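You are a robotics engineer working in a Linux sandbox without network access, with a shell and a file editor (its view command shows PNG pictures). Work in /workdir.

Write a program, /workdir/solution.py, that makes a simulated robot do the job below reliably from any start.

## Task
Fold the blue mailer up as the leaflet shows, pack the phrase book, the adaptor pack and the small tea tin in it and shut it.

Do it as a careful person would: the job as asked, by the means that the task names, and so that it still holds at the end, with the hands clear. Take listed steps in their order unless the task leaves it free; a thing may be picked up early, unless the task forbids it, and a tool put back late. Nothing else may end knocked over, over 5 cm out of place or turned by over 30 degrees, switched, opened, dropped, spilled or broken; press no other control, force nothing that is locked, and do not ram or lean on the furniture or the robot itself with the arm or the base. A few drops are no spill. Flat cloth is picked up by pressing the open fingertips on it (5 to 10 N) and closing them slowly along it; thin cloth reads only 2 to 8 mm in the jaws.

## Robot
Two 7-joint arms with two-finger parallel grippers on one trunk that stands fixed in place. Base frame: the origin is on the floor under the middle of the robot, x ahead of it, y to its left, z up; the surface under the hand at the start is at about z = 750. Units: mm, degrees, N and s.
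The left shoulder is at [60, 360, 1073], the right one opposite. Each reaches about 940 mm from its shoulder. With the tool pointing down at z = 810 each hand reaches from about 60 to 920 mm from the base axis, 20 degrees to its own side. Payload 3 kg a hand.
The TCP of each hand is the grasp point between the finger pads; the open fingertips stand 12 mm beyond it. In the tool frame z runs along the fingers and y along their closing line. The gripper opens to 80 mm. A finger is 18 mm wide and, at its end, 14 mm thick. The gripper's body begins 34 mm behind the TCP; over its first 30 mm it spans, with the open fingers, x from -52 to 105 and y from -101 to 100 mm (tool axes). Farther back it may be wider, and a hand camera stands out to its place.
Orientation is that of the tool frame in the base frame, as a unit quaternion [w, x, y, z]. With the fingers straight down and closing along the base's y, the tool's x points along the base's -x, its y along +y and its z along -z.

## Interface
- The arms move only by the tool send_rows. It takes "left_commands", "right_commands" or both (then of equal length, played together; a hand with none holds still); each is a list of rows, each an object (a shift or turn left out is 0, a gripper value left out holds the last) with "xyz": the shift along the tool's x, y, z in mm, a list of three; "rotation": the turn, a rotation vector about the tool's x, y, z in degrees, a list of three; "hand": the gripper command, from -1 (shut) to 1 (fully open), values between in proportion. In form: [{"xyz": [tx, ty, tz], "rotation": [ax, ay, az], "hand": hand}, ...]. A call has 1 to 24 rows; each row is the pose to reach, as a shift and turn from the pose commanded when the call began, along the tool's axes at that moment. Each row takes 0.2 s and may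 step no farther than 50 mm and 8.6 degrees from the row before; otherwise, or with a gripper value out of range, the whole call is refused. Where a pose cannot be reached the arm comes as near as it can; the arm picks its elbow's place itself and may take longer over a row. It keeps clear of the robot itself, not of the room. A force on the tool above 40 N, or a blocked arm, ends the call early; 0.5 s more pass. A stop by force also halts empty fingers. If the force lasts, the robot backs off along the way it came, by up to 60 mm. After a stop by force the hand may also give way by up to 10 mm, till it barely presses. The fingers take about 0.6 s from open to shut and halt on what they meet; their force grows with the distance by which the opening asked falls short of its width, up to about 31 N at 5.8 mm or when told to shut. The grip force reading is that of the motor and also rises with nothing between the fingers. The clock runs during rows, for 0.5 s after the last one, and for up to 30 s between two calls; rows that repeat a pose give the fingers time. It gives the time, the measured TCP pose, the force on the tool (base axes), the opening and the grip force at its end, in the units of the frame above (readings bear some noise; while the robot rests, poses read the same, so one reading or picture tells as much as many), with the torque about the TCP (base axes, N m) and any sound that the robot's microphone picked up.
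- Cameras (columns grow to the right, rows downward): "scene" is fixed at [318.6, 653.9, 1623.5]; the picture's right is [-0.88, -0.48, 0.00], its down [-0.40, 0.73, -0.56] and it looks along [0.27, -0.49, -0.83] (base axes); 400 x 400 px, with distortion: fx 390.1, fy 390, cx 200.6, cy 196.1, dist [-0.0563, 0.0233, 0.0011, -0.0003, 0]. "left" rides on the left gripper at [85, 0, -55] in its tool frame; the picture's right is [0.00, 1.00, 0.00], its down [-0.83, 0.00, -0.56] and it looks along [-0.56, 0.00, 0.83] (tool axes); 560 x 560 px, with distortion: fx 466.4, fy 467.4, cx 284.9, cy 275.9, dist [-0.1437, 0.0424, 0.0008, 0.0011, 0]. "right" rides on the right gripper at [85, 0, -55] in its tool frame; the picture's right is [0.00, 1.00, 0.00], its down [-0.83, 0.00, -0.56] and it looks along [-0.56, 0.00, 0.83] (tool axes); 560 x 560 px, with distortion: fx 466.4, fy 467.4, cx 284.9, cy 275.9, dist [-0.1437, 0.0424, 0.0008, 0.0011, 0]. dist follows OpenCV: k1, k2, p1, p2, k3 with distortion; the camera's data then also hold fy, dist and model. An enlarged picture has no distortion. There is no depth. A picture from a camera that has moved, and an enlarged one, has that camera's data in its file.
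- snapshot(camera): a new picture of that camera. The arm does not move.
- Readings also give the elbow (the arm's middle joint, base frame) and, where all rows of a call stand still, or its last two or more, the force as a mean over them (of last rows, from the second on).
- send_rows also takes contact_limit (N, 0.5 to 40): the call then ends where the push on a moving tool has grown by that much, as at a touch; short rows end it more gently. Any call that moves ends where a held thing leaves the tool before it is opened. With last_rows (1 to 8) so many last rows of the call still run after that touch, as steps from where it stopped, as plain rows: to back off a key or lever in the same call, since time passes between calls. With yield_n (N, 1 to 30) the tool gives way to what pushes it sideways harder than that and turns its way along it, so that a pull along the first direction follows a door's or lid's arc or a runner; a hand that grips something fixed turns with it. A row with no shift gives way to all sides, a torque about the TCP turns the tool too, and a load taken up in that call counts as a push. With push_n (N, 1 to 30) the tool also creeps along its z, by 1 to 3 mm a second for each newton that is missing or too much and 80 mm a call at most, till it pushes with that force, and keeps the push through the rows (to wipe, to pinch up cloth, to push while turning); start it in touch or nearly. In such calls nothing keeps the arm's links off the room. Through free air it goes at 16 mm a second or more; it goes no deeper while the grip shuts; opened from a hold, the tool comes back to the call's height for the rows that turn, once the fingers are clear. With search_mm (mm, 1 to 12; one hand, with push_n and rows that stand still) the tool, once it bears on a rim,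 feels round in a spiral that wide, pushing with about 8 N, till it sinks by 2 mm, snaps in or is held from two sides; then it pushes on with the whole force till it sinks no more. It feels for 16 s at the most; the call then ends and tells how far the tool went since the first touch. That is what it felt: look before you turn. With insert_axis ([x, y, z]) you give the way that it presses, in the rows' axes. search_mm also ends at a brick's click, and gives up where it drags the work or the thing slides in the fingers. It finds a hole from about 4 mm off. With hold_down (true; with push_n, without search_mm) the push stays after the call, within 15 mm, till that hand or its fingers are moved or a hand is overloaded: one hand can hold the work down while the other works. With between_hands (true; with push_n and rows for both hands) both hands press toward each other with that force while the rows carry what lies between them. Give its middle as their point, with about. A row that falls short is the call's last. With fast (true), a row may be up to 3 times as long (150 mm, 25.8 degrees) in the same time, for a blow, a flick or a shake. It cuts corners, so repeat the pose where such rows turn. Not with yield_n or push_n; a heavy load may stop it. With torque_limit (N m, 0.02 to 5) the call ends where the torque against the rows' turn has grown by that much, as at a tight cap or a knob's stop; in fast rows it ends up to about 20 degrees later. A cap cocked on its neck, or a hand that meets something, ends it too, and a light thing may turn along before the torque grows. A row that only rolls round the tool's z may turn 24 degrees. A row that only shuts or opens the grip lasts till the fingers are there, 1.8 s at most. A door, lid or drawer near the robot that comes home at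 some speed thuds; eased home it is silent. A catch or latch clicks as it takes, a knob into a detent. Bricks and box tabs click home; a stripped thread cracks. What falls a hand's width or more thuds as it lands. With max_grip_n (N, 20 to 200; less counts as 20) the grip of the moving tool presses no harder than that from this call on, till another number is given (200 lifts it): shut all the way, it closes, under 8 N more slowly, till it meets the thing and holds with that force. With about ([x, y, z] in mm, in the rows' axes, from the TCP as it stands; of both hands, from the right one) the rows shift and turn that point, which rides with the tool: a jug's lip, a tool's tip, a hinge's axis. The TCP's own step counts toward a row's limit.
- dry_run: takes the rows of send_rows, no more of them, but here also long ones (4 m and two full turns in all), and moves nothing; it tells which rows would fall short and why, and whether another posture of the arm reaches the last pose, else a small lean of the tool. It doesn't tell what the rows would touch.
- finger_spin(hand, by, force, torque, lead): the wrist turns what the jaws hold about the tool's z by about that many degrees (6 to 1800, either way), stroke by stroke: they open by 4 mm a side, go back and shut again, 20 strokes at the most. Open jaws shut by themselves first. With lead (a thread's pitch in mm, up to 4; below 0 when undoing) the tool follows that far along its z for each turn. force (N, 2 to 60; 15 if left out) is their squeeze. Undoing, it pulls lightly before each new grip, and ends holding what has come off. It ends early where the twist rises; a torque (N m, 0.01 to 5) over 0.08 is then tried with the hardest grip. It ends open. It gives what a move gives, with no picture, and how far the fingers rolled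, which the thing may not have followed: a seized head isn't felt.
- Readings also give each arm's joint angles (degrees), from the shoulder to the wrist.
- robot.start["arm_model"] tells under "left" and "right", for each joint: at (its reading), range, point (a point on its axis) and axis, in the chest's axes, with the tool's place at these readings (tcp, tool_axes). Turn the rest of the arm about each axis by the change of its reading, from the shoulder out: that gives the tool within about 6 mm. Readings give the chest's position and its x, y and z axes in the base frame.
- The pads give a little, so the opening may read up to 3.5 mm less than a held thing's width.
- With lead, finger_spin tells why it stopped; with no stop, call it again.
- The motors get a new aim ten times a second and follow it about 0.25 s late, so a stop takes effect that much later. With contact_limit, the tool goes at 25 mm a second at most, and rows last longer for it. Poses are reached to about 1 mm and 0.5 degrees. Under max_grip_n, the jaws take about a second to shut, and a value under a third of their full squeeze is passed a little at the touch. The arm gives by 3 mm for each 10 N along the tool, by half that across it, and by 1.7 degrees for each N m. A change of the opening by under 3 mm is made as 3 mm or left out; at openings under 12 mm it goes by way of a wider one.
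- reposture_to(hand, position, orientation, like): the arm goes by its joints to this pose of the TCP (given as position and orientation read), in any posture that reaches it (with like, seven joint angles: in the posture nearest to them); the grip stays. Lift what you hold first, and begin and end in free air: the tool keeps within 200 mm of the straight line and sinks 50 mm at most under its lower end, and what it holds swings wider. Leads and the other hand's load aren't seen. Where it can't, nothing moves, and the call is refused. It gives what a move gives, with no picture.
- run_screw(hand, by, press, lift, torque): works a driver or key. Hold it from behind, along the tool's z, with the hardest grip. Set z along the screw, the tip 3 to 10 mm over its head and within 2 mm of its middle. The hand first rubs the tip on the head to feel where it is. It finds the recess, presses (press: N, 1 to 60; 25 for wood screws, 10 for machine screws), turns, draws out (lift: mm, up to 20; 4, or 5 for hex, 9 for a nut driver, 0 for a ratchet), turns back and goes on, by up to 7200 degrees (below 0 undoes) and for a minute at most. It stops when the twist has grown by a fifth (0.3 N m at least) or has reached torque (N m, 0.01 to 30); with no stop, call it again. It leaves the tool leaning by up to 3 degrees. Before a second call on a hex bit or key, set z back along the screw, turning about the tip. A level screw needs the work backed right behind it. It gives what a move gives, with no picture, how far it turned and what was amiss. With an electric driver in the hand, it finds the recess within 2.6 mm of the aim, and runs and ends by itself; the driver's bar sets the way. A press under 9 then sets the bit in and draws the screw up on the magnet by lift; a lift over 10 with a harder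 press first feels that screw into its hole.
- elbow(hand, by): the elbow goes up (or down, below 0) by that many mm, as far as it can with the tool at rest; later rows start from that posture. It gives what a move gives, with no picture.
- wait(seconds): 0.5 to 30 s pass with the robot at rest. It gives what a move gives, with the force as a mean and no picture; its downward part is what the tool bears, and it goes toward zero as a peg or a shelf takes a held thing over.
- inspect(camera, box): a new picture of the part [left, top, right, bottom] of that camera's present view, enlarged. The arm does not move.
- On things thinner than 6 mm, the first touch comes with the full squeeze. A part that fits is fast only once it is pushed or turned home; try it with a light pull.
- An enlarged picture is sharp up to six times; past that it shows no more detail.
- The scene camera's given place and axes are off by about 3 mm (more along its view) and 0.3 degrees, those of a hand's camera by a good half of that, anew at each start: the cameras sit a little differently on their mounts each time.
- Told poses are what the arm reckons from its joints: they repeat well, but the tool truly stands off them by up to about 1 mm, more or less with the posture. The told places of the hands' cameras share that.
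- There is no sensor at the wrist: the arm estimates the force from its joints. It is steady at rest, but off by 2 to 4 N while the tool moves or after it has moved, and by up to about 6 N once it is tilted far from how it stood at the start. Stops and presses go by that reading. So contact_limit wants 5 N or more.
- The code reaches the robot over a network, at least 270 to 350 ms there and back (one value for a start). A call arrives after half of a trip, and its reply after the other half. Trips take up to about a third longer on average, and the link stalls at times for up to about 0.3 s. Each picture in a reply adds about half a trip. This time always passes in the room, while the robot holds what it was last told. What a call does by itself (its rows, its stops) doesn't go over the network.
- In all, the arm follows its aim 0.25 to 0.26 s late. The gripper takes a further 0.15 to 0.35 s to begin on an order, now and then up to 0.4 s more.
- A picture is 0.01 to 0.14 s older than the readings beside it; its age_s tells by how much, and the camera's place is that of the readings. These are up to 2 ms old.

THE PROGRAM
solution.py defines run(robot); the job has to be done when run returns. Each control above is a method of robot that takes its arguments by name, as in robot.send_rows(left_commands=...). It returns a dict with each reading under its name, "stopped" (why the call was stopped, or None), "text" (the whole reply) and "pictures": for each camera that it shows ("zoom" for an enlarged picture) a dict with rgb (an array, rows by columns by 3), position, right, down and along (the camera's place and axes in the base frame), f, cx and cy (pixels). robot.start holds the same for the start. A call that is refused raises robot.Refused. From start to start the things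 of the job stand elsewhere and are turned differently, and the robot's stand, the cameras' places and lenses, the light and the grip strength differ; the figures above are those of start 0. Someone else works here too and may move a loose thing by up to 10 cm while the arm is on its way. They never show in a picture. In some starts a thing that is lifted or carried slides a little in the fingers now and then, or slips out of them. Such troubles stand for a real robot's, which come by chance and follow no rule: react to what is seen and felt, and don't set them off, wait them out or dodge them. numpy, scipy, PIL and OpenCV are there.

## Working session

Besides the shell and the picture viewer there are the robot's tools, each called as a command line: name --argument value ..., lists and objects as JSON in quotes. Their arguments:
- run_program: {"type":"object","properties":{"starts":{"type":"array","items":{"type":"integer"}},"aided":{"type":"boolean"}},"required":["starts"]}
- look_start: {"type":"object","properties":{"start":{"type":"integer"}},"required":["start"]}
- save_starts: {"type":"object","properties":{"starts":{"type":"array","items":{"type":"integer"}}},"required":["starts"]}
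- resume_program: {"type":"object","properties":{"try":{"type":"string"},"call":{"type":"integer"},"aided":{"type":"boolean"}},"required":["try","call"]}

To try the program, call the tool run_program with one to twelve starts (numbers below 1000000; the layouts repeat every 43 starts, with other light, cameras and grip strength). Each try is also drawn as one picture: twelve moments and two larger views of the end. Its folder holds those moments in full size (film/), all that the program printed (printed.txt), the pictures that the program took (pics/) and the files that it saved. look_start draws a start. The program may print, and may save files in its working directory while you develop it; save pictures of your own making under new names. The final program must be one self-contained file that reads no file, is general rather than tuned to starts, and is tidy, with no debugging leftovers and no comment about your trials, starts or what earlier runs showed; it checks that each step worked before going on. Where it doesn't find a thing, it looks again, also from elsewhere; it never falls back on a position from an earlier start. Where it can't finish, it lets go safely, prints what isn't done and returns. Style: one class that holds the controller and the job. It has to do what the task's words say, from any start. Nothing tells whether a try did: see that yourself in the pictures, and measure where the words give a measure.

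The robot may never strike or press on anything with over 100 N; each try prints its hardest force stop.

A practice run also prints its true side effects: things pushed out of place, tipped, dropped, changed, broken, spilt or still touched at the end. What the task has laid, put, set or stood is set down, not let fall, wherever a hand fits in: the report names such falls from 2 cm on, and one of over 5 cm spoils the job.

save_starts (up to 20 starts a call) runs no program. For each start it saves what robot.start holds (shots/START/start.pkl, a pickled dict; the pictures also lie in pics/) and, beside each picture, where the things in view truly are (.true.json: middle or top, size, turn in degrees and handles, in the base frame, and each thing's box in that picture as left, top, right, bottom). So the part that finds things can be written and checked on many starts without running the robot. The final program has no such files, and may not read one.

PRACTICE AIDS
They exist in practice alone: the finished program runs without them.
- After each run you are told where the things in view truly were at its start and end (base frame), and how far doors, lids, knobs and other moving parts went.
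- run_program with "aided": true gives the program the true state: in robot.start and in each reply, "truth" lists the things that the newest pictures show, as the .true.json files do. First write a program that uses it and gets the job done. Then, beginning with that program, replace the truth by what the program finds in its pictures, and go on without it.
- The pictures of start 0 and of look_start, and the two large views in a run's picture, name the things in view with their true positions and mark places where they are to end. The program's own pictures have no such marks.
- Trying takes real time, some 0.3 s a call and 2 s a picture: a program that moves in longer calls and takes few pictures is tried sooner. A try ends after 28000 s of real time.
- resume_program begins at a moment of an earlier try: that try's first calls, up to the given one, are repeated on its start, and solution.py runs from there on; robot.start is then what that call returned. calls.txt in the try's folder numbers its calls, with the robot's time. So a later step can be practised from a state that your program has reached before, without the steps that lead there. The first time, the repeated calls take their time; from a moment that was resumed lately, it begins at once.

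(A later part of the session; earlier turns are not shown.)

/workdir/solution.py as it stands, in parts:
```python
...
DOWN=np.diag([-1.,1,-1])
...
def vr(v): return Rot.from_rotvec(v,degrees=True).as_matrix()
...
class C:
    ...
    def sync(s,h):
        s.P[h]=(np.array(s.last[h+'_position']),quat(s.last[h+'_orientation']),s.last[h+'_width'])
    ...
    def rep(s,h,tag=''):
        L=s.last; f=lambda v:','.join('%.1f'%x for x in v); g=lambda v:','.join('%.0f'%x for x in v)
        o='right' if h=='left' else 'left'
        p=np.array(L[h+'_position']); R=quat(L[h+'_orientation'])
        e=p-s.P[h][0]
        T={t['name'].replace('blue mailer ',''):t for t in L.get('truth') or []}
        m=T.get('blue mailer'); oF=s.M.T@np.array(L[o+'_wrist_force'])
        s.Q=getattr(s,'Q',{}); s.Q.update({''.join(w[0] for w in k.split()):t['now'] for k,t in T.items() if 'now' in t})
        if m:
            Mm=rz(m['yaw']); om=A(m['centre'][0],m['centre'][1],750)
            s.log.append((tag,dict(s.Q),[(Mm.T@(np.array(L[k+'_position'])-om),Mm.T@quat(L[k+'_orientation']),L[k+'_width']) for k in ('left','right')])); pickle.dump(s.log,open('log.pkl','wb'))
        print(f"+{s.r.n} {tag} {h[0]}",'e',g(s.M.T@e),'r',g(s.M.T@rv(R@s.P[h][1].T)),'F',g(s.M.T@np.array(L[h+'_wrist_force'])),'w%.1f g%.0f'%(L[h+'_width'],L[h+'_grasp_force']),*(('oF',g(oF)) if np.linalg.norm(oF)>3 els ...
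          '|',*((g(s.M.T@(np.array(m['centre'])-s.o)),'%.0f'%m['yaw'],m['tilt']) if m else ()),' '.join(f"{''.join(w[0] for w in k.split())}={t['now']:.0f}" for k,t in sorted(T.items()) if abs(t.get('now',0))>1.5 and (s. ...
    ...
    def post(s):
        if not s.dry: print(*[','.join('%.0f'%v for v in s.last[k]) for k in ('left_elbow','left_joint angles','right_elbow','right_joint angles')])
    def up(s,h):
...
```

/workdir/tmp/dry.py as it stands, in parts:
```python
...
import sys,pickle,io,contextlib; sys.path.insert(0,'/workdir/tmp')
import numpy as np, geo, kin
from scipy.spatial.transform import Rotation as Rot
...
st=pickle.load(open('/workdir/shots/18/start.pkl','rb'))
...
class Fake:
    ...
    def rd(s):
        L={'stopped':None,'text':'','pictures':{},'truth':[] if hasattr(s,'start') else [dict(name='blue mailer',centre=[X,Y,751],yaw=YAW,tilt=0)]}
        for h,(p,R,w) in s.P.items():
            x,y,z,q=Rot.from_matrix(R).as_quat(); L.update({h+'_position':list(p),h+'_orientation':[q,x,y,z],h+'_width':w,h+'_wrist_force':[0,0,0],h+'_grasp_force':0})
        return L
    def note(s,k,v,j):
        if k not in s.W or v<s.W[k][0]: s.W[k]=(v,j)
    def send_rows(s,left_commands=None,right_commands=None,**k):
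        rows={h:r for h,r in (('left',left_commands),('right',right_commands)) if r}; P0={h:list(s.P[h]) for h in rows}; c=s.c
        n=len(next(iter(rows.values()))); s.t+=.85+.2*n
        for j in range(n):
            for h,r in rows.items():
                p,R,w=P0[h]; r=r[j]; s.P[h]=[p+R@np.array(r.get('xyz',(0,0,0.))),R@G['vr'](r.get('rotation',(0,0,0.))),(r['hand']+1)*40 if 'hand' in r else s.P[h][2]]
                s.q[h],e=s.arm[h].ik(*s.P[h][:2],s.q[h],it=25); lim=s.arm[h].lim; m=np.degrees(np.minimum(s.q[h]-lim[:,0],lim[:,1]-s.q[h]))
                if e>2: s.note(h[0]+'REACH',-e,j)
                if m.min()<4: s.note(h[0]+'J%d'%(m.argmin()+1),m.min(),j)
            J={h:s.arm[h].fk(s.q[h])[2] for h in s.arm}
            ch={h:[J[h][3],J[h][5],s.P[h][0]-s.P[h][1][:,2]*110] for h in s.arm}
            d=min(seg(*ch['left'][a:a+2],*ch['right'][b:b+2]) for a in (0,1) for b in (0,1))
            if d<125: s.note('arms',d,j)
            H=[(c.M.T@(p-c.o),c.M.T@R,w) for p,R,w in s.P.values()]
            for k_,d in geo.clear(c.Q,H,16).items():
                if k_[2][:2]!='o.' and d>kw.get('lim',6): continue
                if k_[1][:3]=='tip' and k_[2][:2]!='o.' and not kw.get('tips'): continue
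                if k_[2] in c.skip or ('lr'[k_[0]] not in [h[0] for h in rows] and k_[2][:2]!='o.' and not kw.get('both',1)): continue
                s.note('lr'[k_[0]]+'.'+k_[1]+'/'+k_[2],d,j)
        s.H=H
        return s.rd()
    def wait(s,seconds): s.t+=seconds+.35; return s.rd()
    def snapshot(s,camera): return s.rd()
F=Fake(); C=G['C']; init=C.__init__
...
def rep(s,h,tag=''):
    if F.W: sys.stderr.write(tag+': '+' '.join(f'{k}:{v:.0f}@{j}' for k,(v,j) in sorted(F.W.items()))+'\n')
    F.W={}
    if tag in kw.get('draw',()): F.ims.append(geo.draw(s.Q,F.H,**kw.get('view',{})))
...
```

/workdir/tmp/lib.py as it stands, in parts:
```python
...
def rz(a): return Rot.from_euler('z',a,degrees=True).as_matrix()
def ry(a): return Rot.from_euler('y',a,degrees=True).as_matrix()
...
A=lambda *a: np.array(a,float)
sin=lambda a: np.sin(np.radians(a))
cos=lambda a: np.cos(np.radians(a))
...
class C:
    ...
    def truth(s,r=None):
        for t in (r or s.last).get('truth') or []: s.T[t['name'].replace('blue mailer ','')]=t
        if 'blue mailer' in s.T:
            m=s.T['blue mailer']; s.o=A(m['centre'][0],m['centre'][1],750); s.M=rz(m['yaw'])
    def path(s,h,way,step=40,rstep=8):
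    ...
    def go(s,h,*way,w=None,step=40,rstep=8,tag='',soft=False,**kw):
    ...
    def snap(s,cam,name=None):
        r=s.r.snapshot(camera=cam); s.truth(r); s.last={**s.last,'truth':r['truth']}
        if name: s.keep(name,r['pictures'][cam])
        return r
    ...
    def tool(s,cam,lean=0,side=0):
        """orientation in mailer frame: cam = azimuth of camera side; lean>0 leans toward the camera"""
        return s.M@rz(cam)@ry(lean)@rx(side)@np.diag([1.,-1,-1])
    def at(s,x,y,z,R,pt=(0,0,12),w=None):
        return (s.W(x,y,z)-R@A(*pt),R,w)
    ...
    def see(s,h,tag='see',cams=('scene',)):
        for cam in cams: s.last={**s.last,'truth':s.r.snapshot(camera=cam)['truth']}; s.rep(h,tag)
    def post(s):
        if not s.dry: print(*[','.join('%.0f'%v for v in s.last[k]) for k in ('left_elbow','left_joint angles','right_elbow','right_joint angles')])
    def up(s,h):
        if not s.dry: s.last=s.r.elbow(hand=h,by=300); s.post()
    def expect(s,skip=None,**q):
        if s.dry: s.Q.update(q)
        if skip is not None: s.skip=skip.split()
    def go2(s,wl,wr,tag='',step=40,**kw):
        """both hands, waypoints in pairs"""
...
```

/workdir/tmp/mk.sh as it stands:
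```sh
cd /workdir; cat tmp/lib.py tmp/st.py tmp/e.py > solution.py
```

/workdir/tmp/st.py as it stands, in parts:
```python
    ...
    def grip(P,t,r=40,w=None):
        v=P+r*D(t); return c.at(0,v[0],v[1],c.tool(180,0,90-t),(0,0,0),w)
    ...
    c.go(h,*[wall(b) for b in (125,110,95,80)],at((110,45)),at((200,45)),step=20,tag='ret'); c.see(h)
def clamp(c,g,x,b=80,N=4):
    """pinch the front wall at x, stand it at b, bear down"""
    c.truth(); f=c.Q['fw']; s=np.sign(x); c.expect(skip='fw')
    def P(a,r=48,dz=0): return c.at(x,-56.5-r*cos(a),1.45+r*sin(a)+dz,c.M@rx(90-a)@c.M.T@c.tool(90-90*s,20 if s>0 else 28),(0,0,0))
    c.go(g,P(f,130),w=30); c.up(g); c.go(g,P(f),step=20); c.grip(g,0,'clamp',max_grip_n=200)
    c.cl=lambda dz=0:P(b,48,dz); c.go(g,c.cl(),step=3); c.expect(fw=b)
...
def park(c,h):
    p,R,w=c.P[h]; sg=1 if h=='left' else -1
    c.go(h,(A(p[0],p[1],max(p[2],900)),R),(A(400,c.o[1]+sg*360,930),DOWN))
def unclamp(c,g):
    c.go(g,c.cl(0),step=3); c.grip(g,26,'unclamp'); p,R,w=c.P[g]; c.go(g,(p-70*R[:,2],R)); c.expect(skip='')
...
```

View /workdir/runs/065_start18/box.png

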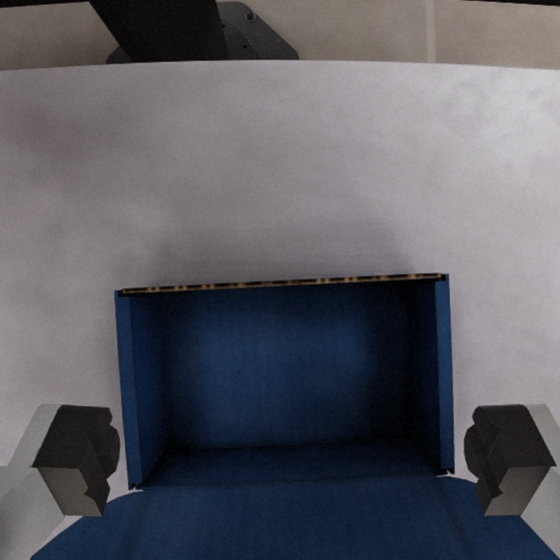

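```bash
cd /workdir
python3 - <<'E'
s=open('tmp/st.py').read()
s=s.replace("c.tool(90-90*s,20 if s>0 else 28)","c.tool(90-90*s,25 if s>0 else 28)")
s+='''def frame(c,p,z,x,pt=(0,0,0),w=None):
    return c.at(*p,c.M@np.column_stack([x,np.cross(z,x),z]),pt,w)
V=lambda a:A(0,cos(a),sin(a))
HINGE=A(0,56.5,60.4)
def wing(c,h,s,top=118):
    c.truth(); a=90+c.Q['l']; nm='lr'[s>0]+'lw'; c.expect(skip='fw '+nm); u=V(a); X=A(s,0,0); L=25
    def P(e,back=0,w=None):
        ue=X*cos(e)+V(a+90)*sin(e); z=-(u*cos(L)+ue*sin(L))
        return frame(c,HINGE+82*X+80*u+34*ue-back*z,z,ue*cos(L)-u*sin(L),w=w)
    c.go(h,P(0,70),w=40); c.go(h,P(0),step=20,tag='fork'); c.grip(h,0,'pinch',max_grip_n=200)
    for e0,e1 in ((0,60),(60,90),(90,top)): c.go(h,*[P(e) for e in np.linspace(e0,e1,9)[1:]],tag='w%d'%e1)
    c.wait(h,5,''); c.go(h,*[P(e) for e in np.linspace(top,70,7)[1:]],tag='ret'); c.grip(h,20); c.go(h,P(70,70),tag='out'); c.expect(skip='fw',**{nm:68})
def tuck(c,h,x=-35):
    c.truth(); a0=90+c.Q['l']; t0=c.Q['tf']; c.expect(skip='fw tf l')
    def P(a,t,back=0): return frame(c,HINGE+A(x,0,0)+109.5*V(a)+(48+back)*V(a+t),-V(a+t),A(np.sign(x),0,0))
    c.go(h,P(a0,t0+20,60),w=50); c.go(h,P(a0,t0+8,20),P(a0,t0),step=20,tag='fork'); c.grip(h,0,'pinch',max_grip_n=200)
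    way=np.array([(a0,t0),(60,50),(40,95),(22,123)])
    for p,q in zip(way,way[1:]): c.expect(l=q[0]-90,tf=q[1]); c.go(h,*[P(*v) for v in np.linspace(p,q,9)[1:]],tag='t%d'%q[1])
    c.wait(h,5,''); c.expect(l=-15,tf=72); c.go(h,*[P(*v) for v in np.linspace(way[-1],(75,72),12)[1:]],tag='ret'); c.wait(h,2,''); c.grip(h,20); c.go(h,P(75,72,50),tag='out')
'''
open('tmp/st.py','w').write(s)
E
cat > tmp/e.py <<'E'
def run(robot):
    c=C(robot); c.expect(fw=89,bw=90,l=-16,tf=-14,**{a+b:90 for a in 'lr' for b in 'fe be ow wt iw'.split()}); c.only='fw bw l tf rlw llw'.split()
    if c.dry: c.go('right',c.at(218,0,230,c.tool(0,25)),tag='x'); c.go('left',c.at(-260,-30,150,c.tool(-90)),tag='x')
    c.see('right',cams=('scene','right')); park(c,'right')
    clamp(c,'left',-60,89); c.go('left',c.cl(-3),step=2,tag='bear')
    wing(c,'right',1); c.post(); park(c,'right'); unclamp(c,'left'); park(c,'left')
    clamp(c,'right',60,89); c.go('right',c.cl(-4),step=2,tag='bear'); c.see('left')
    wing(c,'left',-1); c.post(); c.see('left'); tuck(c,'left'); c.post(); c.see('left'); unclamp(c,'right')
E
sh tmp/mk.sh; python3 tmp/dry.py "at=(472,189,-87)" both=0 "draw=('w118','t123')" "view=dict(az=-30,el=20,c=(0,40,130))"
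```

```text
time 112bear: l.body/low:6@1 l.body/lwt:6@1 l.up+/liw:6@1 l.up+/lwt:6@1
w118: r.block/tf:4@7 r.body/l:-2@7 r.body/tf:-10@7
ret: r.block/tf:5@0 r.body/l:1@0 r.body/tf:-7@0
clamp: r.body/rlw:-16@4
bear: r.body/rlw:-16@1
w118: l.block/tf:4@7 l.body/l:-2@7 l.body/tf:-10@7
ret: l.block/tf:5@0 l.body/l:1@0 l.body/tf:-7@0
unclamp: r.body/rlw:-17@0
end: r.body/rlw:-16@0
```

View /workdir/tmp/o.png

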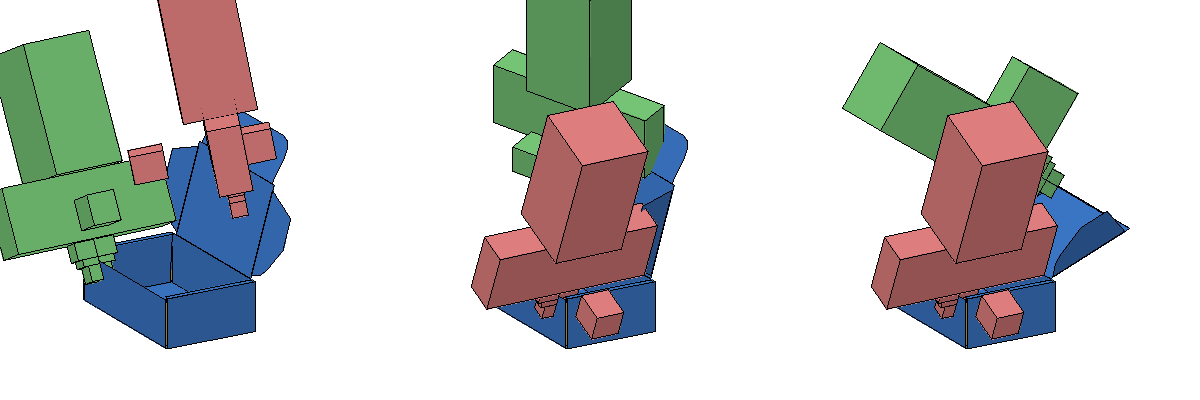

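```bash
cd /workdir; cp tmp/e.py tmp/e_lid.py; cat > tmp/e.py <<'E'
def run(robot):
    c=C(robot); c.M=np.eye(3); c.o=A(0,0,750); rng=np.random.default_rng(1); out=[]
    for i in range(14):
        try:
            c.go('right',(A(450,-300,930),DOWN))
            Rl=vr([rng.uniform(-30,10),rng.uniform(-25,15),0])@c.tool(rng.uniform(60,200)); pl=A(rng.uniform(400,560),rng.uniform(200,280),rng.uniform(880,960))
            c.go('left',(pl,Rl)); c.last=robot.elbow(hand='left',by=300)
        except SystemExit: continue
        for j in range(3):
            try:
                Rr=vr([rng.uniform(-10,30),rng.uniform(-25,15),0])@c.tool(rng.uniform(160,290)); pr=A(rng.uniform(400,560),pl[1]-370,rng.uniform(880,960))
                c.go('right',(pr,Rr))
            except SystemExit: continue
            rows=[dict(xyz=list(Rr.T@A(0,y,0))) for y in np.linspace(60,230,18)-10]
            rows=[dict(xyz=list(Rr.T@A(0,y,0))) for y in np.linspace(0,230,11)[1:]]
            c.last=L=robot.send_rows(right_commands=rows); c.sync('right')
            out.append({k:v for k,v in L.items() if k not in ('pictures','truth')}); pickle.dump(out,open('probe.pkl','wb'))
            c.go('right',(pr,Rr))
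    print(len(out),sum('meet' in o['text'] for o in out))
E
sh tmp/mk.sh; sed -i 's/^        print(f"+/        if 0: print(f"+/; s/if not s.dry: print(\*\[/if 0: print(*[/' solution.py
```

```text
(no output)
```

run_program --starts '[18]' --aided true

```text
start 18: the program ran to its end; ended at 411 s after 168 calls; force stops 0; side effects: none; picture: runs/066_start18/film.png
truly, at the start (base frame, mm): blue mailer middle [481.0, 73.0, 751.0], turned 8.0 degrees; phrase book middle [441.0, -316.0, 762.0], turned 159.0 degrees; blue mailer inside top [480.0, 77.0, 753.0], turned 8.0 degrees; adaptor pack middle [480.0, -229.0, 763.0], turned 152.0 degrees; small tea tin middle [514.0, -154.0, 762.0], turned 156.0 degrees; gift tray middle [473.0, -245.0, 754.0], turned 156.0 degrees; blue mailer right back ear middle [583.0, 173.0, 751.0], turned to 0.0 degrees (shut 90.0, open 0.0); blue mailer back wall middle [469.0, 158.0, 751.0], turned to -0.0 degrees (shut 90.0, open 0.0); blue mailer right outer wall middle [602.0, 90.0, 751.0], turned to -0.0 degrees (shut 90.0, open 0.0); blue mailer right lid wing middle [559.0, 256.0, 751.0], turned to 0.0 degrees (shut 90.0, open 0.0); blue mailer right wall top middle [634.0, 95.0, 751.0], turned to 0.0 degrees (shut 90.0, open 0.0); blue mailer lid middle [457.0, 241.0, 751.0], turned to -0.0 degrees (shut 90.0, open 0.0); blue mailer right inner wall middle [666.0, 100.0, 751.0], turned to 0.0 degrees (shut 90.0, open 0.0); blue mailer right front ear middle [607.0, 6.0, 751.0], turned to -0.0 degrees (shut 90.0, open 0.0); blue mailer front wall middle [493.0, -12.0, 751.0], turned to 0.0 degrees (shut 90.0, open 0.0); leaflet middle [818.0, 230.0, 883.0], turned -90.0 degrees
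truly, at the end (base frame, mm): blue mailer middle [481.0, 73.0, 751.0], turned 8.0 degrees; blue mailer inside top [480.0, 77.0, 753.0], turned 8.0 degrees; adaptor pack middle [480.0, -229.0, 763.0], turned 152.0 degrees; small tea tin middle [514.0, -154.0, 762.0], turned 156.0 degrees; blue mailer right lid wing middle [559.0, 256.0, 751.0], turned to 0.0 degrees (shut 90.0, open 0.0); blue mailer right back ear middle [583.0, 173.0, 751.0], turned to 0.0 degrees (shut 90.0, open 0.0); blue mailer lid middle [457.0, 241.0, 751.0], turned to -0.0 degrees (shut 90.0, open 0.0); blue mailer back wall middle [469.0, 158.0, 751.0], turned to -0.0 degrees (shut 90.0, open 0.0); blue mailer tuck flap middle [445.0, 320.0, 751.0], turned to -0.0 degrees (shut 90.0, open 0.0); blue mailer right outer wall middle [602.0, 90.0, 751.0], turned to -0.0 degrees (shut 90.0, open 0.0); blue mailer right wall top middle [634.0, 95.0, 751.0], turned to 0.0 degrees (shut 90.0, open 0.0); blue mailer left front ear middle [380.0, -27.0, 751.0], turned to -0.0 degrees (shut 90.0, open 0.0); blue mailer right inner wall middle [666.0, 100.0, 751.0], turned to 0.0 degrees (shut 90.0, open 0.0); blue mailer left lid wing middle [354.0, 227.0, 751.0], turned to 0.0 degrees (shut 90.0, open 0.0); blue mailer front wall middle [493.0, -12.0, 751.0], turned to 0.0 degrees (shut 90.0, open 0.0); gift tray middle [473.0, -245.0, 754.0], turned 156.0 degrees
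truly, parts that move: blue mailer right back ear turns from 90 (shut) to 0 (open) degrees: 0 at the start, 0 to 0 on the way, 0 at the end; blue mailer back wall turns from 90 (shut) to 0 (open) degrees: -0 at the start, -0 to -0 on the way, -0 at the end; blue mailer right outer wall turns from 90 (shut) to 0 (open) degrees: -0 at the start, -0 to -0 on the way, -0 at the end; blue mailer right lid wing turns from 90 (shut) to 0 (open) degrees: 0 at the start, 0 to 0 on the way, 0 at the end; blue mailer right wall top turns from 90 (shut) to 0 (open) degrees: 0 at the start, 0 to 0 on the way, 0 at the end; blue mailer lid turns from 90 (shut) to 0 (open) degrees: -0 at the start, -0 to -0 on the way, -0 at the end; blue mailer right inner wall turns from 90 (shut) to 0 (open) degrees: 0 at the start, 0 to 0 on the way, 0 at the end; blue mailer right front ear turns from 90 (shut) to 0 (open) degrees: -0 at the start, -0 to -0 on the way, -0 at the end
42 6
```

```bash
cd /workdir; cat > tmp/caps.py <<'E'
import sys,pickle; sys.path.insert(0,'/workdir/tmp')
import numpy as np, kin
from scipy.spatial.transform import Rotation as Rot
st=pickle.load(open('/workdir/shots/18/start.pkl','rb')); ARM={h:kin.Arm(st,h) for h in ('left','right')}
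def caps(h,q,sg):
    p,R,P,Z=ARM[h].fk(q); W=P[5]; f=W-P[3]; z5=Z[4]*np.sign(Z[4]@f); b=Z[5]*sg; z=R[:,2]; x=R[:,0]; y=R[:,1]
    J=p+z*((W-p)@z)
    return {'elbow':(P[3]-Z[3]*60,P[3]+Z[3]*60,55),'fore':(W-z5*300,W-z5*170,58),'blade':(W-z5*170+b*50,W+b*85,38),'boss':(W+b*60,W+b*85,48),'l6':(W,J,48),'j7':(J-z*15,p-z*110,45),
      'body':(p-z*70-y*70,p-z*70+y*70,32),'cam':(p-z*60,p-z*62+x*90,20),'fing':(p-z*40,p,20)}
def seg(a,b,c,d):
    t=np.linspace(0,1,15)[:,None]; return np.linalg.norm((a+(b-a)*t)[:,None]-(c+(d-c)*t)[None],axis=2).min()
def gap(ql,qr,sl=-1,sr=1):
    A=caps('left',ql,sl); B=caps('right',qr,sr)
    return min((seg(*a[:2],*b[:2])-a[2]-b[2],k,j) for k,a in A.items() for j,b in B.items())
if __name__=='__main__':
    D=pickle.load(open('/workdir/runs/066_start18/probe.pkl','rb'))
    for sl,sr in ((1,1),(1,-1),(-1,1),(-1,-1)):
        g=[(gap(np.radians(o['left_joint angles']),np.radians(o['right_joint angles']),sl,sr),'meet' in o['text']) for o in D]
        print(sl,sr,'meet:',['%.0f %s/%s'%a for a,m in g if m],'free:',['%.0f %s/%s'%a for a,m in sorted(g) if not m][:7])
        print('   060',gap(np.radians([31,11,-8,157,70,14,-132]),np.radians([44,20,2,130,10,11,6]),sl,sr))
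E
python3 tmp/caps.py
```

```text
1 1 meet: ['76 l6/l6', '83 l6/body', '44 cam/body', '24 j7/body', '9 j7/body', '82 l6/body'] free: ['-3 body/body', '-2 body/body', '1 body/body', '6 j7/body', '8 body/body', '11 body/body', '12 body/j7']
   060 (np.float64(92.8186422557122), 'l6', 'body')
1 -1 meet: ['76 l6/l6', '83 l6/body', '44 cam/body', '24 j7/body', '9 j7/body', '82 l6/body'] free: ['-3 body/body', '-2 body/body', '1 body/body', '6 j7/body', '8 body/body', '11 body/body', '12 body/j7']
   060 (np.float64(92.8186422557122), 'l6', 'body')
-1 1 meet: ['5 boss/j7', '11 boss/body', '1 boss/j7', '3 boss/j7', '9 j7/body', '2 boss/body'] free: ['-3 body/body', '-2 body/body', '1 body/body', '6 j7/body', '8 boss/j7', '8 body/body', '9 boss/l6']
   060 (np.float64(28.441612144077027), 'boss', 'body')
-1 -1 meet: ['5 boss/j7', '11 boss/body', '1 boss/j7', '3 boss/j7', '9 j7/body', '2 boss/body'] free: ['-3 body/body', '-2 body/body', '1 body/body', '6 j7/body', '8 boss/j7', '8 body/body', '9 boss/l6']
   060 (np.float64(28.441612144077027), 'boss', 'body')
```

```bash
cd /workdir
python3 - <<'E'
s=open('tmp/dry.py').read()
a=s.index("            J={h:s.arm[h].fk"); b=s.index("            H=[(c.M.T")
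s=s[:a]+"""            d,a_,b_=caps.gap(s.q['left'],s.q['right'])
            if d<40: s.note('ARM '+a_+'/'+b_,d,j)
"""+s[b:]
s=s.replace("import numpy as np, geo, kin","import numpy as np, geo, kin, caps")
s=s.replace("    def snapshot(","""    def elbow(s,hand,by):
        a=s.arm[hand]; q=s.q[hand]
        for _ in range(60):
            t,Q,P,Z=a.fk(q); n=np.linalg.svd(np.r_[np.cross(Z,t-P).T/300,Z.T])[2][-1]; g=(a.fk(q+.01*n)[2][3,2]-P[3,2])/.01
            q2,e=a.ik(*s.P[hand][:2],q+n*np.clip(g/600,-.08,.08),it=5)
            if e<1: q=q2
        s.q[hand]=q; return s.rd()
    def snapshot(""")
open('tmp/dry.py','w').write(s)
s=open('tmp/lib.py').read()
s=s.replace("        if not s.dry: s.last=s.r.elbow(hand=h,by=300); s.post()","        s.last=s.r.elbow(hand=h,by=300); s.post()")
open('tmp/lib.py','w').write(s)
s=open('tmp/st.py').read()
s=s.replace("def clamp(c,g,x,b=80,N=4):","def clamp(c,g,x,b=80,lean=None):").replace("c.tool(90-90*s,25 if s>0 else 28)","c.tool(90-90*s,lean or (25 if s>0 else 28))")
s=s.replace("def wing(c,h,s,top=118)","def wing(c,h,s,top=112)")
open('tmp/st.py','w').write(s)
s=open('tmp/e_lid.py').read()
s=s.replace("clamp(c,'right',60,89)","clamp(c,'right',48,89,14)").replace("tuck(c,'left')","tuck(c,'left',-50)")
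open('tmp/e.py','w').write(s)
E
sh tmp/mk.sh; python3 tmp/dry.py "at=(472,189,-87)" both=0
```

```text
time 111bear: l.body/low:6@1 l.body/lwt:6@1 l.up+/liw:6@1 l.up+/lwt:6@1
w90: ARM boss/body:34@6
w112: ARM blade/boss:19@7 ARM boss/body:35@0 ARM boss/j7:24@6 r.block/tf:6@7 r.body/l:3@7 r.body/tf:-5@7
ret: ARM boss/body:34@3 ARM boss/j7:29@0 r.body/tf:5@0
out: ARM boss/body:27@1
unclamp: ARM boss/body:27@0
clamp: r.body/rlw:3@4
bear: r.body/rlw:3@0
w112: l.block/tf:6@7 l.body/l:3@7 l.body/tf:-4@7
ret: l.body/tf:5@0
unclamp: r.body/rlw:3@0
end: r.body/rlw:2@0
```

```bash
cd /workdir; sed -i "s/clamp(c,'right',48,89,14)/clamp(c,'right',42,89,12)/" tmp/e.py; sh tmp/mk.sh; python3 tmp/dry.py "at=(472,189,-87)" both=0
```

```text
time 111bear: l.body/low:6@1 l.body/lwt:6@1 l.up+/liw:6@1 l.up+/lwt:6@1
w90: ARM boss/body:34@6
w112: ARM blade/boss:19@7 ARM boss/body:35@0 ARM boss/j7:24@6 r.block/tf:6@7 r.body/l:3@7 r.body/tf:-5@7
ret: ARM boss/body:34@3 ARM boss/j7:29@0 r.body/tf:5@0
out: ARM boss/body:27@1
unclamp: ARM boss/body:27@0
w112: ARM cam/j7:36@7 l.block/tf:6@7 l.body/l:3@7 l.body/tf:-4@7
ret: l.body/tf:5@0
t123: ARM l6/l6:39@7
ret: ARM body/j7:40@10 ARM l6/l6:39@0
out: ARM body/j7:40@0
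end: ARM l6/boss:39@0
```

resume_program --try "065_start18" --call 196 --aided true

```text
start 18: the program ran to its end; ended at 543 s after 57 calls; force stops 0; side effects: none; picture: runs/067_start18/film.png
truly, at the start (base frame, mm): blue mailer middle [481.0, 73.0, 751.0], turned 8.0 degrees; phrase book middle [441.0, -316.0, 762.0], turned 159.0 degrees; blue mailer inside top [480.0, 77.0, 753.0], turned 8.0 degrees; adaptor pack middle [480.0, -229.0, 763.0], turned 152.0 degrees; small tea tin middle [514.0, -154.0, 762.0], turned 156.0 degrees; gift tray middle [473.0, -245.0, 754.0], turned 156.0 degrees; blue mailer right back ear middle [583.0, 173.0, 751.0], turned to 0.0 degrees (shut 90.0, open 0.0); blue mailer back wall middle [469.0, 158.0, 751.0], turned to -0.0 degrees (shut 90.0, open 0.0); blue mailer right outer wall middle [602.0, 90.0, 751.0], turned to -0.0 degrees (shut 90.0, open 0.0); blue mailer right lid wing middle [559.0, 256.0, 751.0], turned to 0.0 degrees (shut 90.0, open 0.0); blue mailer right wall top middle [634.0, 95.0, 751.0], turned to 0.0 degrees (shut 90.0, open 0.0); blue mailer lid middle [457.0, 241.0, 751.0], turned to -0.0 degrees (shut 90.0, open 0.0); blue mailer right inner wall middle [666.0, 100.0, 751.0], turned to 0.0 degrees (shut 90.0, open 0.0); blue mailer right front ear middle [607.0, 6.0, 751.0], turned to -0.0 degrees (shut 90.0, open 0.0); blue mailer front wall middle [493.0, -12.0, 751.0], turned to 0.0 degrees (shut 90.0, open 0.0); leaflet middle [818.0, 230.0, 883.0], turned -90.0 degrees
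truly, at the end (base frame, mm): blue mailer middle [475.0, 192.0, 751.0], turned -87.0 degrees; blue mailer inside top [479.0, 192.0, 753.0], turned -87.0 degrees; blue mailer right wall top middle [481.0, 102.0, 809.0], turned to 91.7 degrees (shut 90.0, open 0.0); blue mailer right front ear middle [449.0, 100.0, 779.0], turned to 89.5 degrees (shut 90.0, open 0.0); blue mailer front wall middle [419.0, 188.0, 780.0], turned to 90.1 degrees (shut 90.0, open 0.0); blue mailer right inner wall middle [480.0, 105.0, 781.0], turned to 87.6 degrees (shut 90.0, open 0.0); blue mailer right outer wall middle [481.0, 98.0, 781.0], turned to 89.5 degrees (shut 90.0, open 0.0); blue mailer tuck flap middle [568.0, 197.0, 924.0], turned to 70.9 degrees (shut 90.0, open 0.0); blue mailer left lid wing middle [537.0, 287.0, 868.0], turned to 64.2 degrees (shut 90.0, open 0.0); blue mailer right lid wing middle [547.0, 104.0, 868.0], turned to 64.4 degrees (shut 90.0, open 0.0); blue mailer lid middle [558.0, 196.0, 858.0], turned to -29.5 degrees (shut 90.0, open 0.0); blue mailer back wall middle [532.0, 195.0, 781.0], turned to 90.4 degrees (shut 90.0, open 0.0); blue mailer left wall top middle [470.0, 282.0, 810.0], turned to 86.3 degrees (shut 90.0, open 0.0); blue mailer left front ear middle [439.0, 280.0, 779.0], turned to 89.5 degrees (shut 90.0, open 0.0); blue mailer left inner wall middle [470.0, 278.0, 781.0], turned to 93.0 degrees (shut 90.0, open 0.0); blue mailer left outer wall middle [470.0, 285.0, 781.0], turned to 89.5 degrees (shut 90.0, open 0.0)
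truly, parts that move: blue mailer right back ear turns from 90 (shut) to 0 (open) degrees: 0 at the start, 0 to 0 on the way, 0 at the end; blue mailer back wall turns from 90 (shut) to 0 (open) degrees: -0 at the start, -0 to 90.4 on the way, 90.4 at the end; blue mailer right outer wall turns from 90 (shut) to 0 (open) degrees: -0 at the start, -0 to 90.5 on the way, 89.5 at the end; blue mailer right lid wing turns from 90 (shut) to 0 (open) degrees: 0 at the start, -1.2 to 111.9 on the way, 64.4 at the end; blue mailer right wall top turns from 90 (shut) to 0 (open) degrees: 0 at the start, 0 to 98.3 on the way, 91.7 at the end; blue mailer lid turns from 90 (shut) to 0 (open) degrees: -0 at the start, -64.7 to -0 on the way, -29.5 at the end; blue mailer right inner wall turns from 90 (shut) to 0 (open) degrees: 0 at the start, 0 to 109.8 on the way, 87.6 at the end; blue mailer right front ear turns from 90 (shut) to 0 (open) degrees: -0 at the start, -0 to 90.1 on the way, 89.5 at the end
75,1326 70,25,-15,118,27,30,-60
+28 clamp r e 0,1,0 r -0,0,0 F 2,-0,1 w2.7 g32 oF 2,-0,3 | 0,0,2 -87 0 bw=90 fw=89 rlw=65
+30 bear r e 0,1,4 r -0,0,0 F 3,-2,9 w2.9 g32 oF 2,-0,3 | 0,0,1 -87 0 bw=90 fw=89 rlw=64
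+31 see l e 0,0,0 r 0,-0,0 F 2,-0,3 w25.8 g0 oF 3,-2,9 | 0,0,2 -87 0 bw=90 fw=89 l=-16 rlw=64
+33 fork l e -0,1,1 r 0,-0,0 F 2,1,1 w40.0 g0 oF 2,-2,10 | 0,1,2 -87 0 bw=90 fw=90 l=-16 tf=-15
+34 pinch l e -0,1,1 r 0,-0,0 F 2,1,0 w2.7 g32 oF 2,-2,9 | 0,1,2 -87 0 bw=90 fw=90 l=-17 tf=-15
+35 w60 l e -0,2,1 r 0,-0,0 F -0,3,1 w2.7 g32 oF 1,-1,8 | 0,1,2 -87 0 bw=90 fw=89 llw=60 l=-16 tf=-15
+36 w90 l e -1,1,2 r 0,-0,0 F -0,-1,4 w2.7 g32 oF 2,-1,7 | 0,1,2 -87 0 bw=90 fw=89 llw=90 l=-16 tf=-15
+37 w112 l e -1,2,1 r 0,-0,-0 F -1,-1,5 w2.7 g32 oF 1,-1,6 | 0,1,1 -87 0 bw=90 fw=89 llw=112 l=-17 tf=-15
+38  l e -1,2,1 r 0,-0,-0 F -1,-0,4 w2.7 g32 oF 2,-2,9 | 0,1,2 -86 0 bw=90 fw=89 llw=112 l=-16 tf=-15
+39 ret l e 0,1,1 r 0,-0,0 F 1,0,3 w2.7 g32 oF 3,-1,8 | 0,1,2 -87 0 bw=90 fw=89 llw=70 l=-17 tf=-15
+41 out l e -1,1,1 r -0,-0,0 F 0,-0,3 w19.7 g0 oF 2,-1,8 | 0,1,2 -87 0 bw=90 fw=89 llw=64 rlw=64 tf=-15
88,358,1398 8,-10,-1,150,13,32,-19 175,-139,1284 66,35,-10,116,34,22,-66
+42 see l e -1,1,1 r -0,-0,0 F 0,-0,3 w19.7 g0 oF 2,-1,8 | 0,1,2 -87 0 bw=90 fw=89 llw=64 l=-17 rlw=64
+44 fork l e -0,1,1 r -0,-0,0 F 3,1,1 w49.8 g0 oF 1,-1,7 | 0,0,2 -87 0 bw=90 fw=90 llw=64 l=-16 rlw=64
+45 pinch l e -0,1,1 r -0,-0,0 F 3,2,2 w2.4 g32 oF 4,-2,9 | 0,0,2 -87 0 bw=90 fw=89 llw=64 l=-17 rlw=64
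+46 t50 l e -0,1,3 r 0,-0,0 F 0,-1,9 w2.4 g32 oF 1,1,7 | 0,0,1 -87 0 bw=88 fw=89 llw=64 l=-26 rlw=64
+47 t95 l e 0,-0,3 r -0,-0,-0 F 1,-1,10 w2.4 g32 oF 1,1,7 | 0,1,1 -87 0 bw=87 fw=89 llw=64 l=-46 rlw=64
+48 t123 l e -0,-0,2 r -0,-0,-0 F 2,-2,6 w2.4 g32 oF 2,-1,8 | 0,0,1 -87 0 bw=88 fw=89 llw=64 l=-65 rlw=64
+49  l e -0,1,2 r -0,-0,0 F 2,-3,5 w2.4 g32 oF 0,0,7 | 0,0,1 -87 0 bw=87 fw=89 llw=64 l=-64 rlw=64
+50 ret l e -1,2,1 r -0,-0,0 F 1,-1,4 w2.4 g31 oF -0,0,6 | 0,0,2 -86 1 bw=90 fw=90 llw=64 l=-20 rlw=64
+51  l e -0,1,1 r -0,-0,0 F 2,-2,3 w2.4 g32 oF -0,-1,5 | -0,-1,2 -86 1 bw=90 fw=90 llw=64 l=-20 rlw=64
+53 out l e -1,1,0 r -0,-0,0 F 1,-2,3 w20.2 g0 oF 1,-1,5 | 0,0,2 -87 1 bw=90 fw=90 llw=64 l=-29 rlw=64
54,363,1400 17,-16,-1,158,-137,24,60 176,-139,1284 66,35,-10,116,34,22,-66
+54 see l e -1,1,0 r -0,-0,0 F 1,-2,3 w20.2 g0 oF 1,-1,5 | 0,0,2 -87 1 bw=90 fw=90 llw=64 l=-29 tf=71
+56 unclamp r e -0,1,-0 r -0,0,0 F 1,0,0 w25.8 g0 oF 1,-3,3 | -0,-1,1 -87 0 bw=90 fw=90 llw=64 l=-30 tf=71
```

```bash
cd /workdir
tail -1 runs/067_start18/calls.txt; python3 - <<'E'
import json,glob,numpy as np
for n in range(30):
    T={}
    for f in glob.glob(f'shots/{n}/pics/*.true.json'):
        J=json.load(open(f))
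        for t in (J if isinstance(J,list) else J.get('things',J.get('truth'))): T[t['name']]=t
    if n==0:
        for k in ('phrase book','adaptor pack','small tea tin','gift tray','blue mailer inside'): print({a:b for a,b in T[k].items() if a!='box'})
    if 'gift tray' not in T: print(n,'no tray'); continue
    tr=T['gift tray']; a=np.radians(tr['yaw']); M=np.array([[np.cos(a),np.sin(a)],[-np.sin(a),np.cos(a)]]); c=np.array(tr.get('centre') or tr['top'])[:2]
    print(n,c,round(tr['yaw']),[(k[:3],np.round(M@(np.array(T[k]['centre'][:2])-c)).astype(int).tolist(),round((T[k]['yaw']-tr['yaw']+180)%360-180),) for k in ('phrase book','adaptor pack','small tea tin') if k in T])
E
python3 - <<'E'
from PIL import Image
ims=[Image.open(f'/workdir/shots/{n}/pics/000_right.png').resize((400,400)) for n in (0,3,7,18)]
W=Image.new('RGB',(1600,400)); [W.paste(im,(400*i,0)) for i,im in enumerate(ims)]; W.save('/workdir/tmp/m.png')
E
```

```text
253 542.4 s send_rows
{'name': 'phrase book', 'centre': [525.0, -335.0, 762.0], 'size': [52.0, 78.0, 16.0], 'yaw': -173.0, 'tilt': 0, 'foot_top_z': [754.0, 770.0]}
{'name': 'adaptor pack', 'centre': [518.0, -240.0, 763.0], 'size': [40.0, 62.0, 18.0], 'yaw': 180.0, 'tilt': 0, 'foot_top_z': [754.0, 772.0]}
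{'name': 'small tea tin', 'centre': [513.0, -158.0, 762.0], 'size': [48.0, 48.0, 17.0], 'yaw': -176.0, 'tilt': 0, 'foot_top_z': [754.0, 771.0]}
{'name': 'gift tray', 'centre': [520.0, -258.0, 754.0], 'size': [130.0, 280.0, 9.0], 'yaw': -176.0, 'tilt': 0, 'foot_top_z': [750.0, 759.0]}
{'name': 'blue mailer inside', 'top': [523.0, 203.0, 753.0], 'size': [142.0, 86.0], 'yaw': -53.0}
0 [ 520. -258.] -176 [('phr', [0, 77], 3), ('ada', [1, -18], -4), ('sma', [0, -100], 0)]
1 [ 524. -219.] -62 [('phr', [1, 78], 3), ('ada', [0, -18], -4), ('sma', [0, -100], 0)]
2 [ 514. -193.] -107 [('phr', [0, 78], 3), ('ada', [0, -18], -4), ('sma', [0, -100], 0)]
3 no tray
4 no tray
5 [ 599. -236.] -16 [('phr', [0, 78], 3), ('ada', [0, -18], -4), ('sma', [0, -100], 0)]
6 no tray
7 [ 724. -261.] 72 [('phr', [0, 78], 3), ('ada', [0, -19], -4), ('sma', [0, -100], 0)]
8 no tray
9 [ 620. -290.] 14 [('phr', [-1, 78], 3), ('ada', [0, -18], -4), ('sma', [1, -100], 0)]
10 no tray
11 [ 579. -291.] 111 [('phr', [1, 78], 3), ('ada', [0, -18], -4), ('sma', [-1, -100], 0)]
12 [ 531. -263.] 115 [('phr', [0, 77], 3), ('ada', [-1, -18], -4), ('sma', [-1, -100], 0)]
13 [ 630. -216.] -137 [('phr', [1, 79], 3), ('ada', [0, -18], -4), ('sma', [-1, -99], 0)]
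14 no tray
15 [ 560. -332.] -29 [('phr', [1, 78], 3), ('ada', [0, -18], -4), ('sma', [-1, -100], 0)]
16 no tray
17 [ 526. -271.] -113 [('phr', [-1, 78], 3), ('ada', [0, -17], -4), ('sma', [0, -100], 0)]
18 [ 473. -245.] 156 [('phr', [0, 78], 3), ('ada', [0, -17], -4), ('sma', [0, -100], 0)]
19 [ 686. -212.] 157 [('phr', [-1, 78], 3), ('ada', [0, -17], -4), ('sma', [1, -100], 0)]
20 no tray
21 no tray
22 [ 647. -258.] 126 [('phr', [0, 78], 3), ('ada', [1, -18], -4), ('sma', [0, -100], 0)]
23 [ 584. -214.] -113 [('phr', [1, 77], 3), ('ada', [0, -18], -4), ('sma', [0, -100], 0)]
24 [ 574. -240.] 40 [('phr', [0, 78], 3), ('ada', [1, -18], -4), ('sma', [0, -100], 0)]
25 [ 514. -265.] 56 [('phr', [0, 78], 3), ('ada', [0, -18], -4), ('sma', [0, -100], 0)]
26 [ 455. -278.] -109 [('phr', [0, 77], 3), ('ada', [0, -18], -4), ('sma', [0, -101], 0)]
27 [ 589. -308.] 118 [('phr', [0, 78], 3), ('ada', [1, -17], -4), ('sma', [2, -99], 0)]
28 no tray
29 [ 590. -289.] 15 [('phr', [-1, 78], 3), ('ada', [0, -19], -4), ('sma', [1, -101], 0)]
```

View /workdir/tmp/m.png

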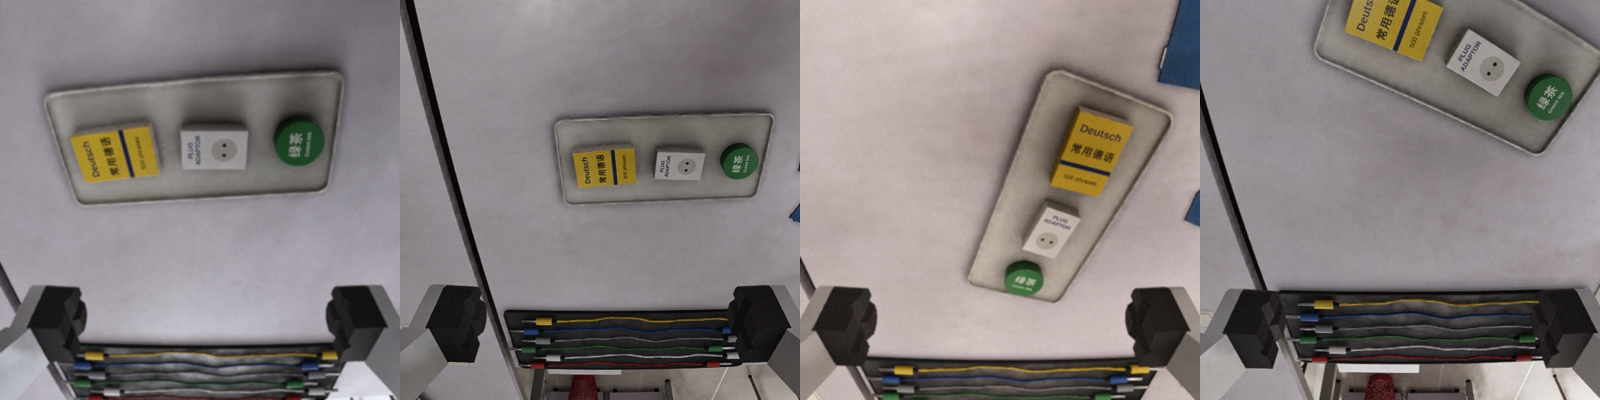

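```bash
cd /workdir; cat >> tmp/st.py <<'E'
def pack(c,name,x,z,tilt,h='right'):
    t=c.T[name]; wd=t['size'][0]; p=A(*t['centre'][:2],t['foot_top_z'][0]+16); az=(t['yaw']+90-150)%180+150; R=rz(az)@np.diag([1.,-1,-1])
    c.go(h,(p+A(0,0,120),R),(p+A(0,0,25),R),w=wd+20); c.go(h,(p,R),step=6); c.grip(h,0,'grip',max_grip_n=20)
    R2=c.tool(-90,0,tilt); P=lambda dz:c.at(x,-4,z+dz+wd/2*abs(sin(tilt)),R2,(0,0,16))
    c.go(h,(p+A(0,0,30),R),(p+A(0,0,90),R),c.at(200,-20,95,c.tool(-90),(0,0,16)),c.at(x,-10,85,c.tool(-90),(0,0,16)),P(55),tag='over')
    c.go(h,P(12),step=10); c.go(h,P(.5),step=3,tag='set'); c.grip(h,wd+8,'open'); p,R,w=P(0); c.go(h,(p-R[:,2]*75,R),step=15,tag='out'); c.go(h,c.at(200,-20,110,c.tool(-90)))
def capture(c,end=148):
    c.truth(); a0=90+c.Q['l']; c.expect(skip='llw rlw')
    def P(s,a,e,out=0):
        d=np.interp(a,(100,150),(36,27)); R=c.tool(90-90*s,32)
        return c.at(*(HINGE+A(s*(82+d*cos(e)+1.5+out+14.5*max(-cos(e)/sin(e),cos(e)/sin(e))),0,0)+np.interp(a,(100,150),(68,78))*V(a)+d*sin(e)*V(a+90)),R,(-8.5,0,11),0)
    for h,s in (('left',-1),('right',1)): p,R,w=P(s,a0,64,25); c.go(h,(p+c.M@A(s*30,0,50),R,0),(p,R,0))
    two=lambda L,tag:(c.expect(l=L[-1][0]-90,llw=L[-1][1],rlw=L[-1][1]),c.go2([P(-1,*v) for v in L],[P(1,*v) for v in L],tag))
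    two([(a0,e) for e in np.linspace(64,104,8)],'in')
    for p,q in ((a0,100),(100,115),(115,132),(132,end)): two([(a,104) for a in np.linspace(p,q,7)[1:]],'a%d'%q)
    c.wait('left',3); two([(end,90,6),(end,90,30)],'off')
E
cat > tmp/e.py <<'E'
def run(robot):
    c=C(robot); c.expect(fw=89,bw=90,l=-30,tf=71,llw=64,rlw=64,**{a+b:90 for a in 'lr' for b in 'fe be ow wt iw'.split()}); c.only='l tf rlw llw'.split()
    if c.dry:
        c.go('right',c.at(218,0,230,c.tool(0,25)),tag='x'); c.go('left',c.at(-260,-30,150,c.tool(-90)),tag='x')
        for n,w in (('phrase book',52),('adaptor pack',40),('small tea tin',48)): c.T[n]=dict(size=[w],centre=[480,-230],yaw=156,foot_top_z=[754])
    park(c,'left'); c.go('right',(A(480,-230,950),ry(20)@DOWN)); c.see('right',cams=('right','scene'))
    pack(c,'phrase book',32,3,8); pack(c,'small tea tin',-34,3,-8); pack(c,'adaptor pack',31,19,0)
    c.go('right',(c.W(0,-40,230),ry(34)@DOWN),w=80); c.snap('right','box'); c.rep('right','packed')
    if not c.dry: print([(n,np.round(c.M.T@(np.array(c.T[n]['centre'])-c.o)),c.T[n]['tilt']) for n in ('phrase book','adaptor pack','small tea tin')])
    c.go('right',c.at(200,-20,200,c.tool(-90)))
    capture(c); c.wait('left',3); c.see('right',cams=('right','left'))
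E
sh tmp/mk.sh; python3 tmp/dry.py "at=(475,192,-87)" both=0 tips=1 "draw=('in','a148')" "view=dict(az=-70,el=20,c=(0,40,130))"
```

```text
set: r.body/riw:3@3 r.body/row:4@3 r.body/rwt:3@3
open: r.body/riw:3@0 r.body/row:4@0 r.body/rwt:3@0 r.tip+/floor:2@0 r.tip+/table:5@0 r.up-/riw:2@0 r.up-/rwt:4@0
out: r.up-/riw:4@0 r.up-/rwt:4@0
set: r.body/liw:3@3 r.body/low:4@3 r.body/lwt:3@3
open: r.body/liw:3@0 r.body/low:4@0 r.body/lwt:3@0 r.tip-/floor:2@0 r.tip-/table:5@0 r.up+/liw:2@0 r.up+/lwt:5@0
out: r.up+/liw:5@0 r.up+/lwt:5@0
open: r.up-/riw:5@0 r.up-/rwt:5@0
out: r.up-/riw:6@0 r.up-/rwt:6@0
Traceback (most recent call last):
  File "/workdir/tmp/dry.py", line 58, in <module>
    with contextlib.redirect_stdout(io.StringIO()): G['run'](F)
                                                    ~~~~~~~~^^^
  File "<string>", line 340, in run
  File "<string>", line 98, in snap
KeyError: 'right'
```

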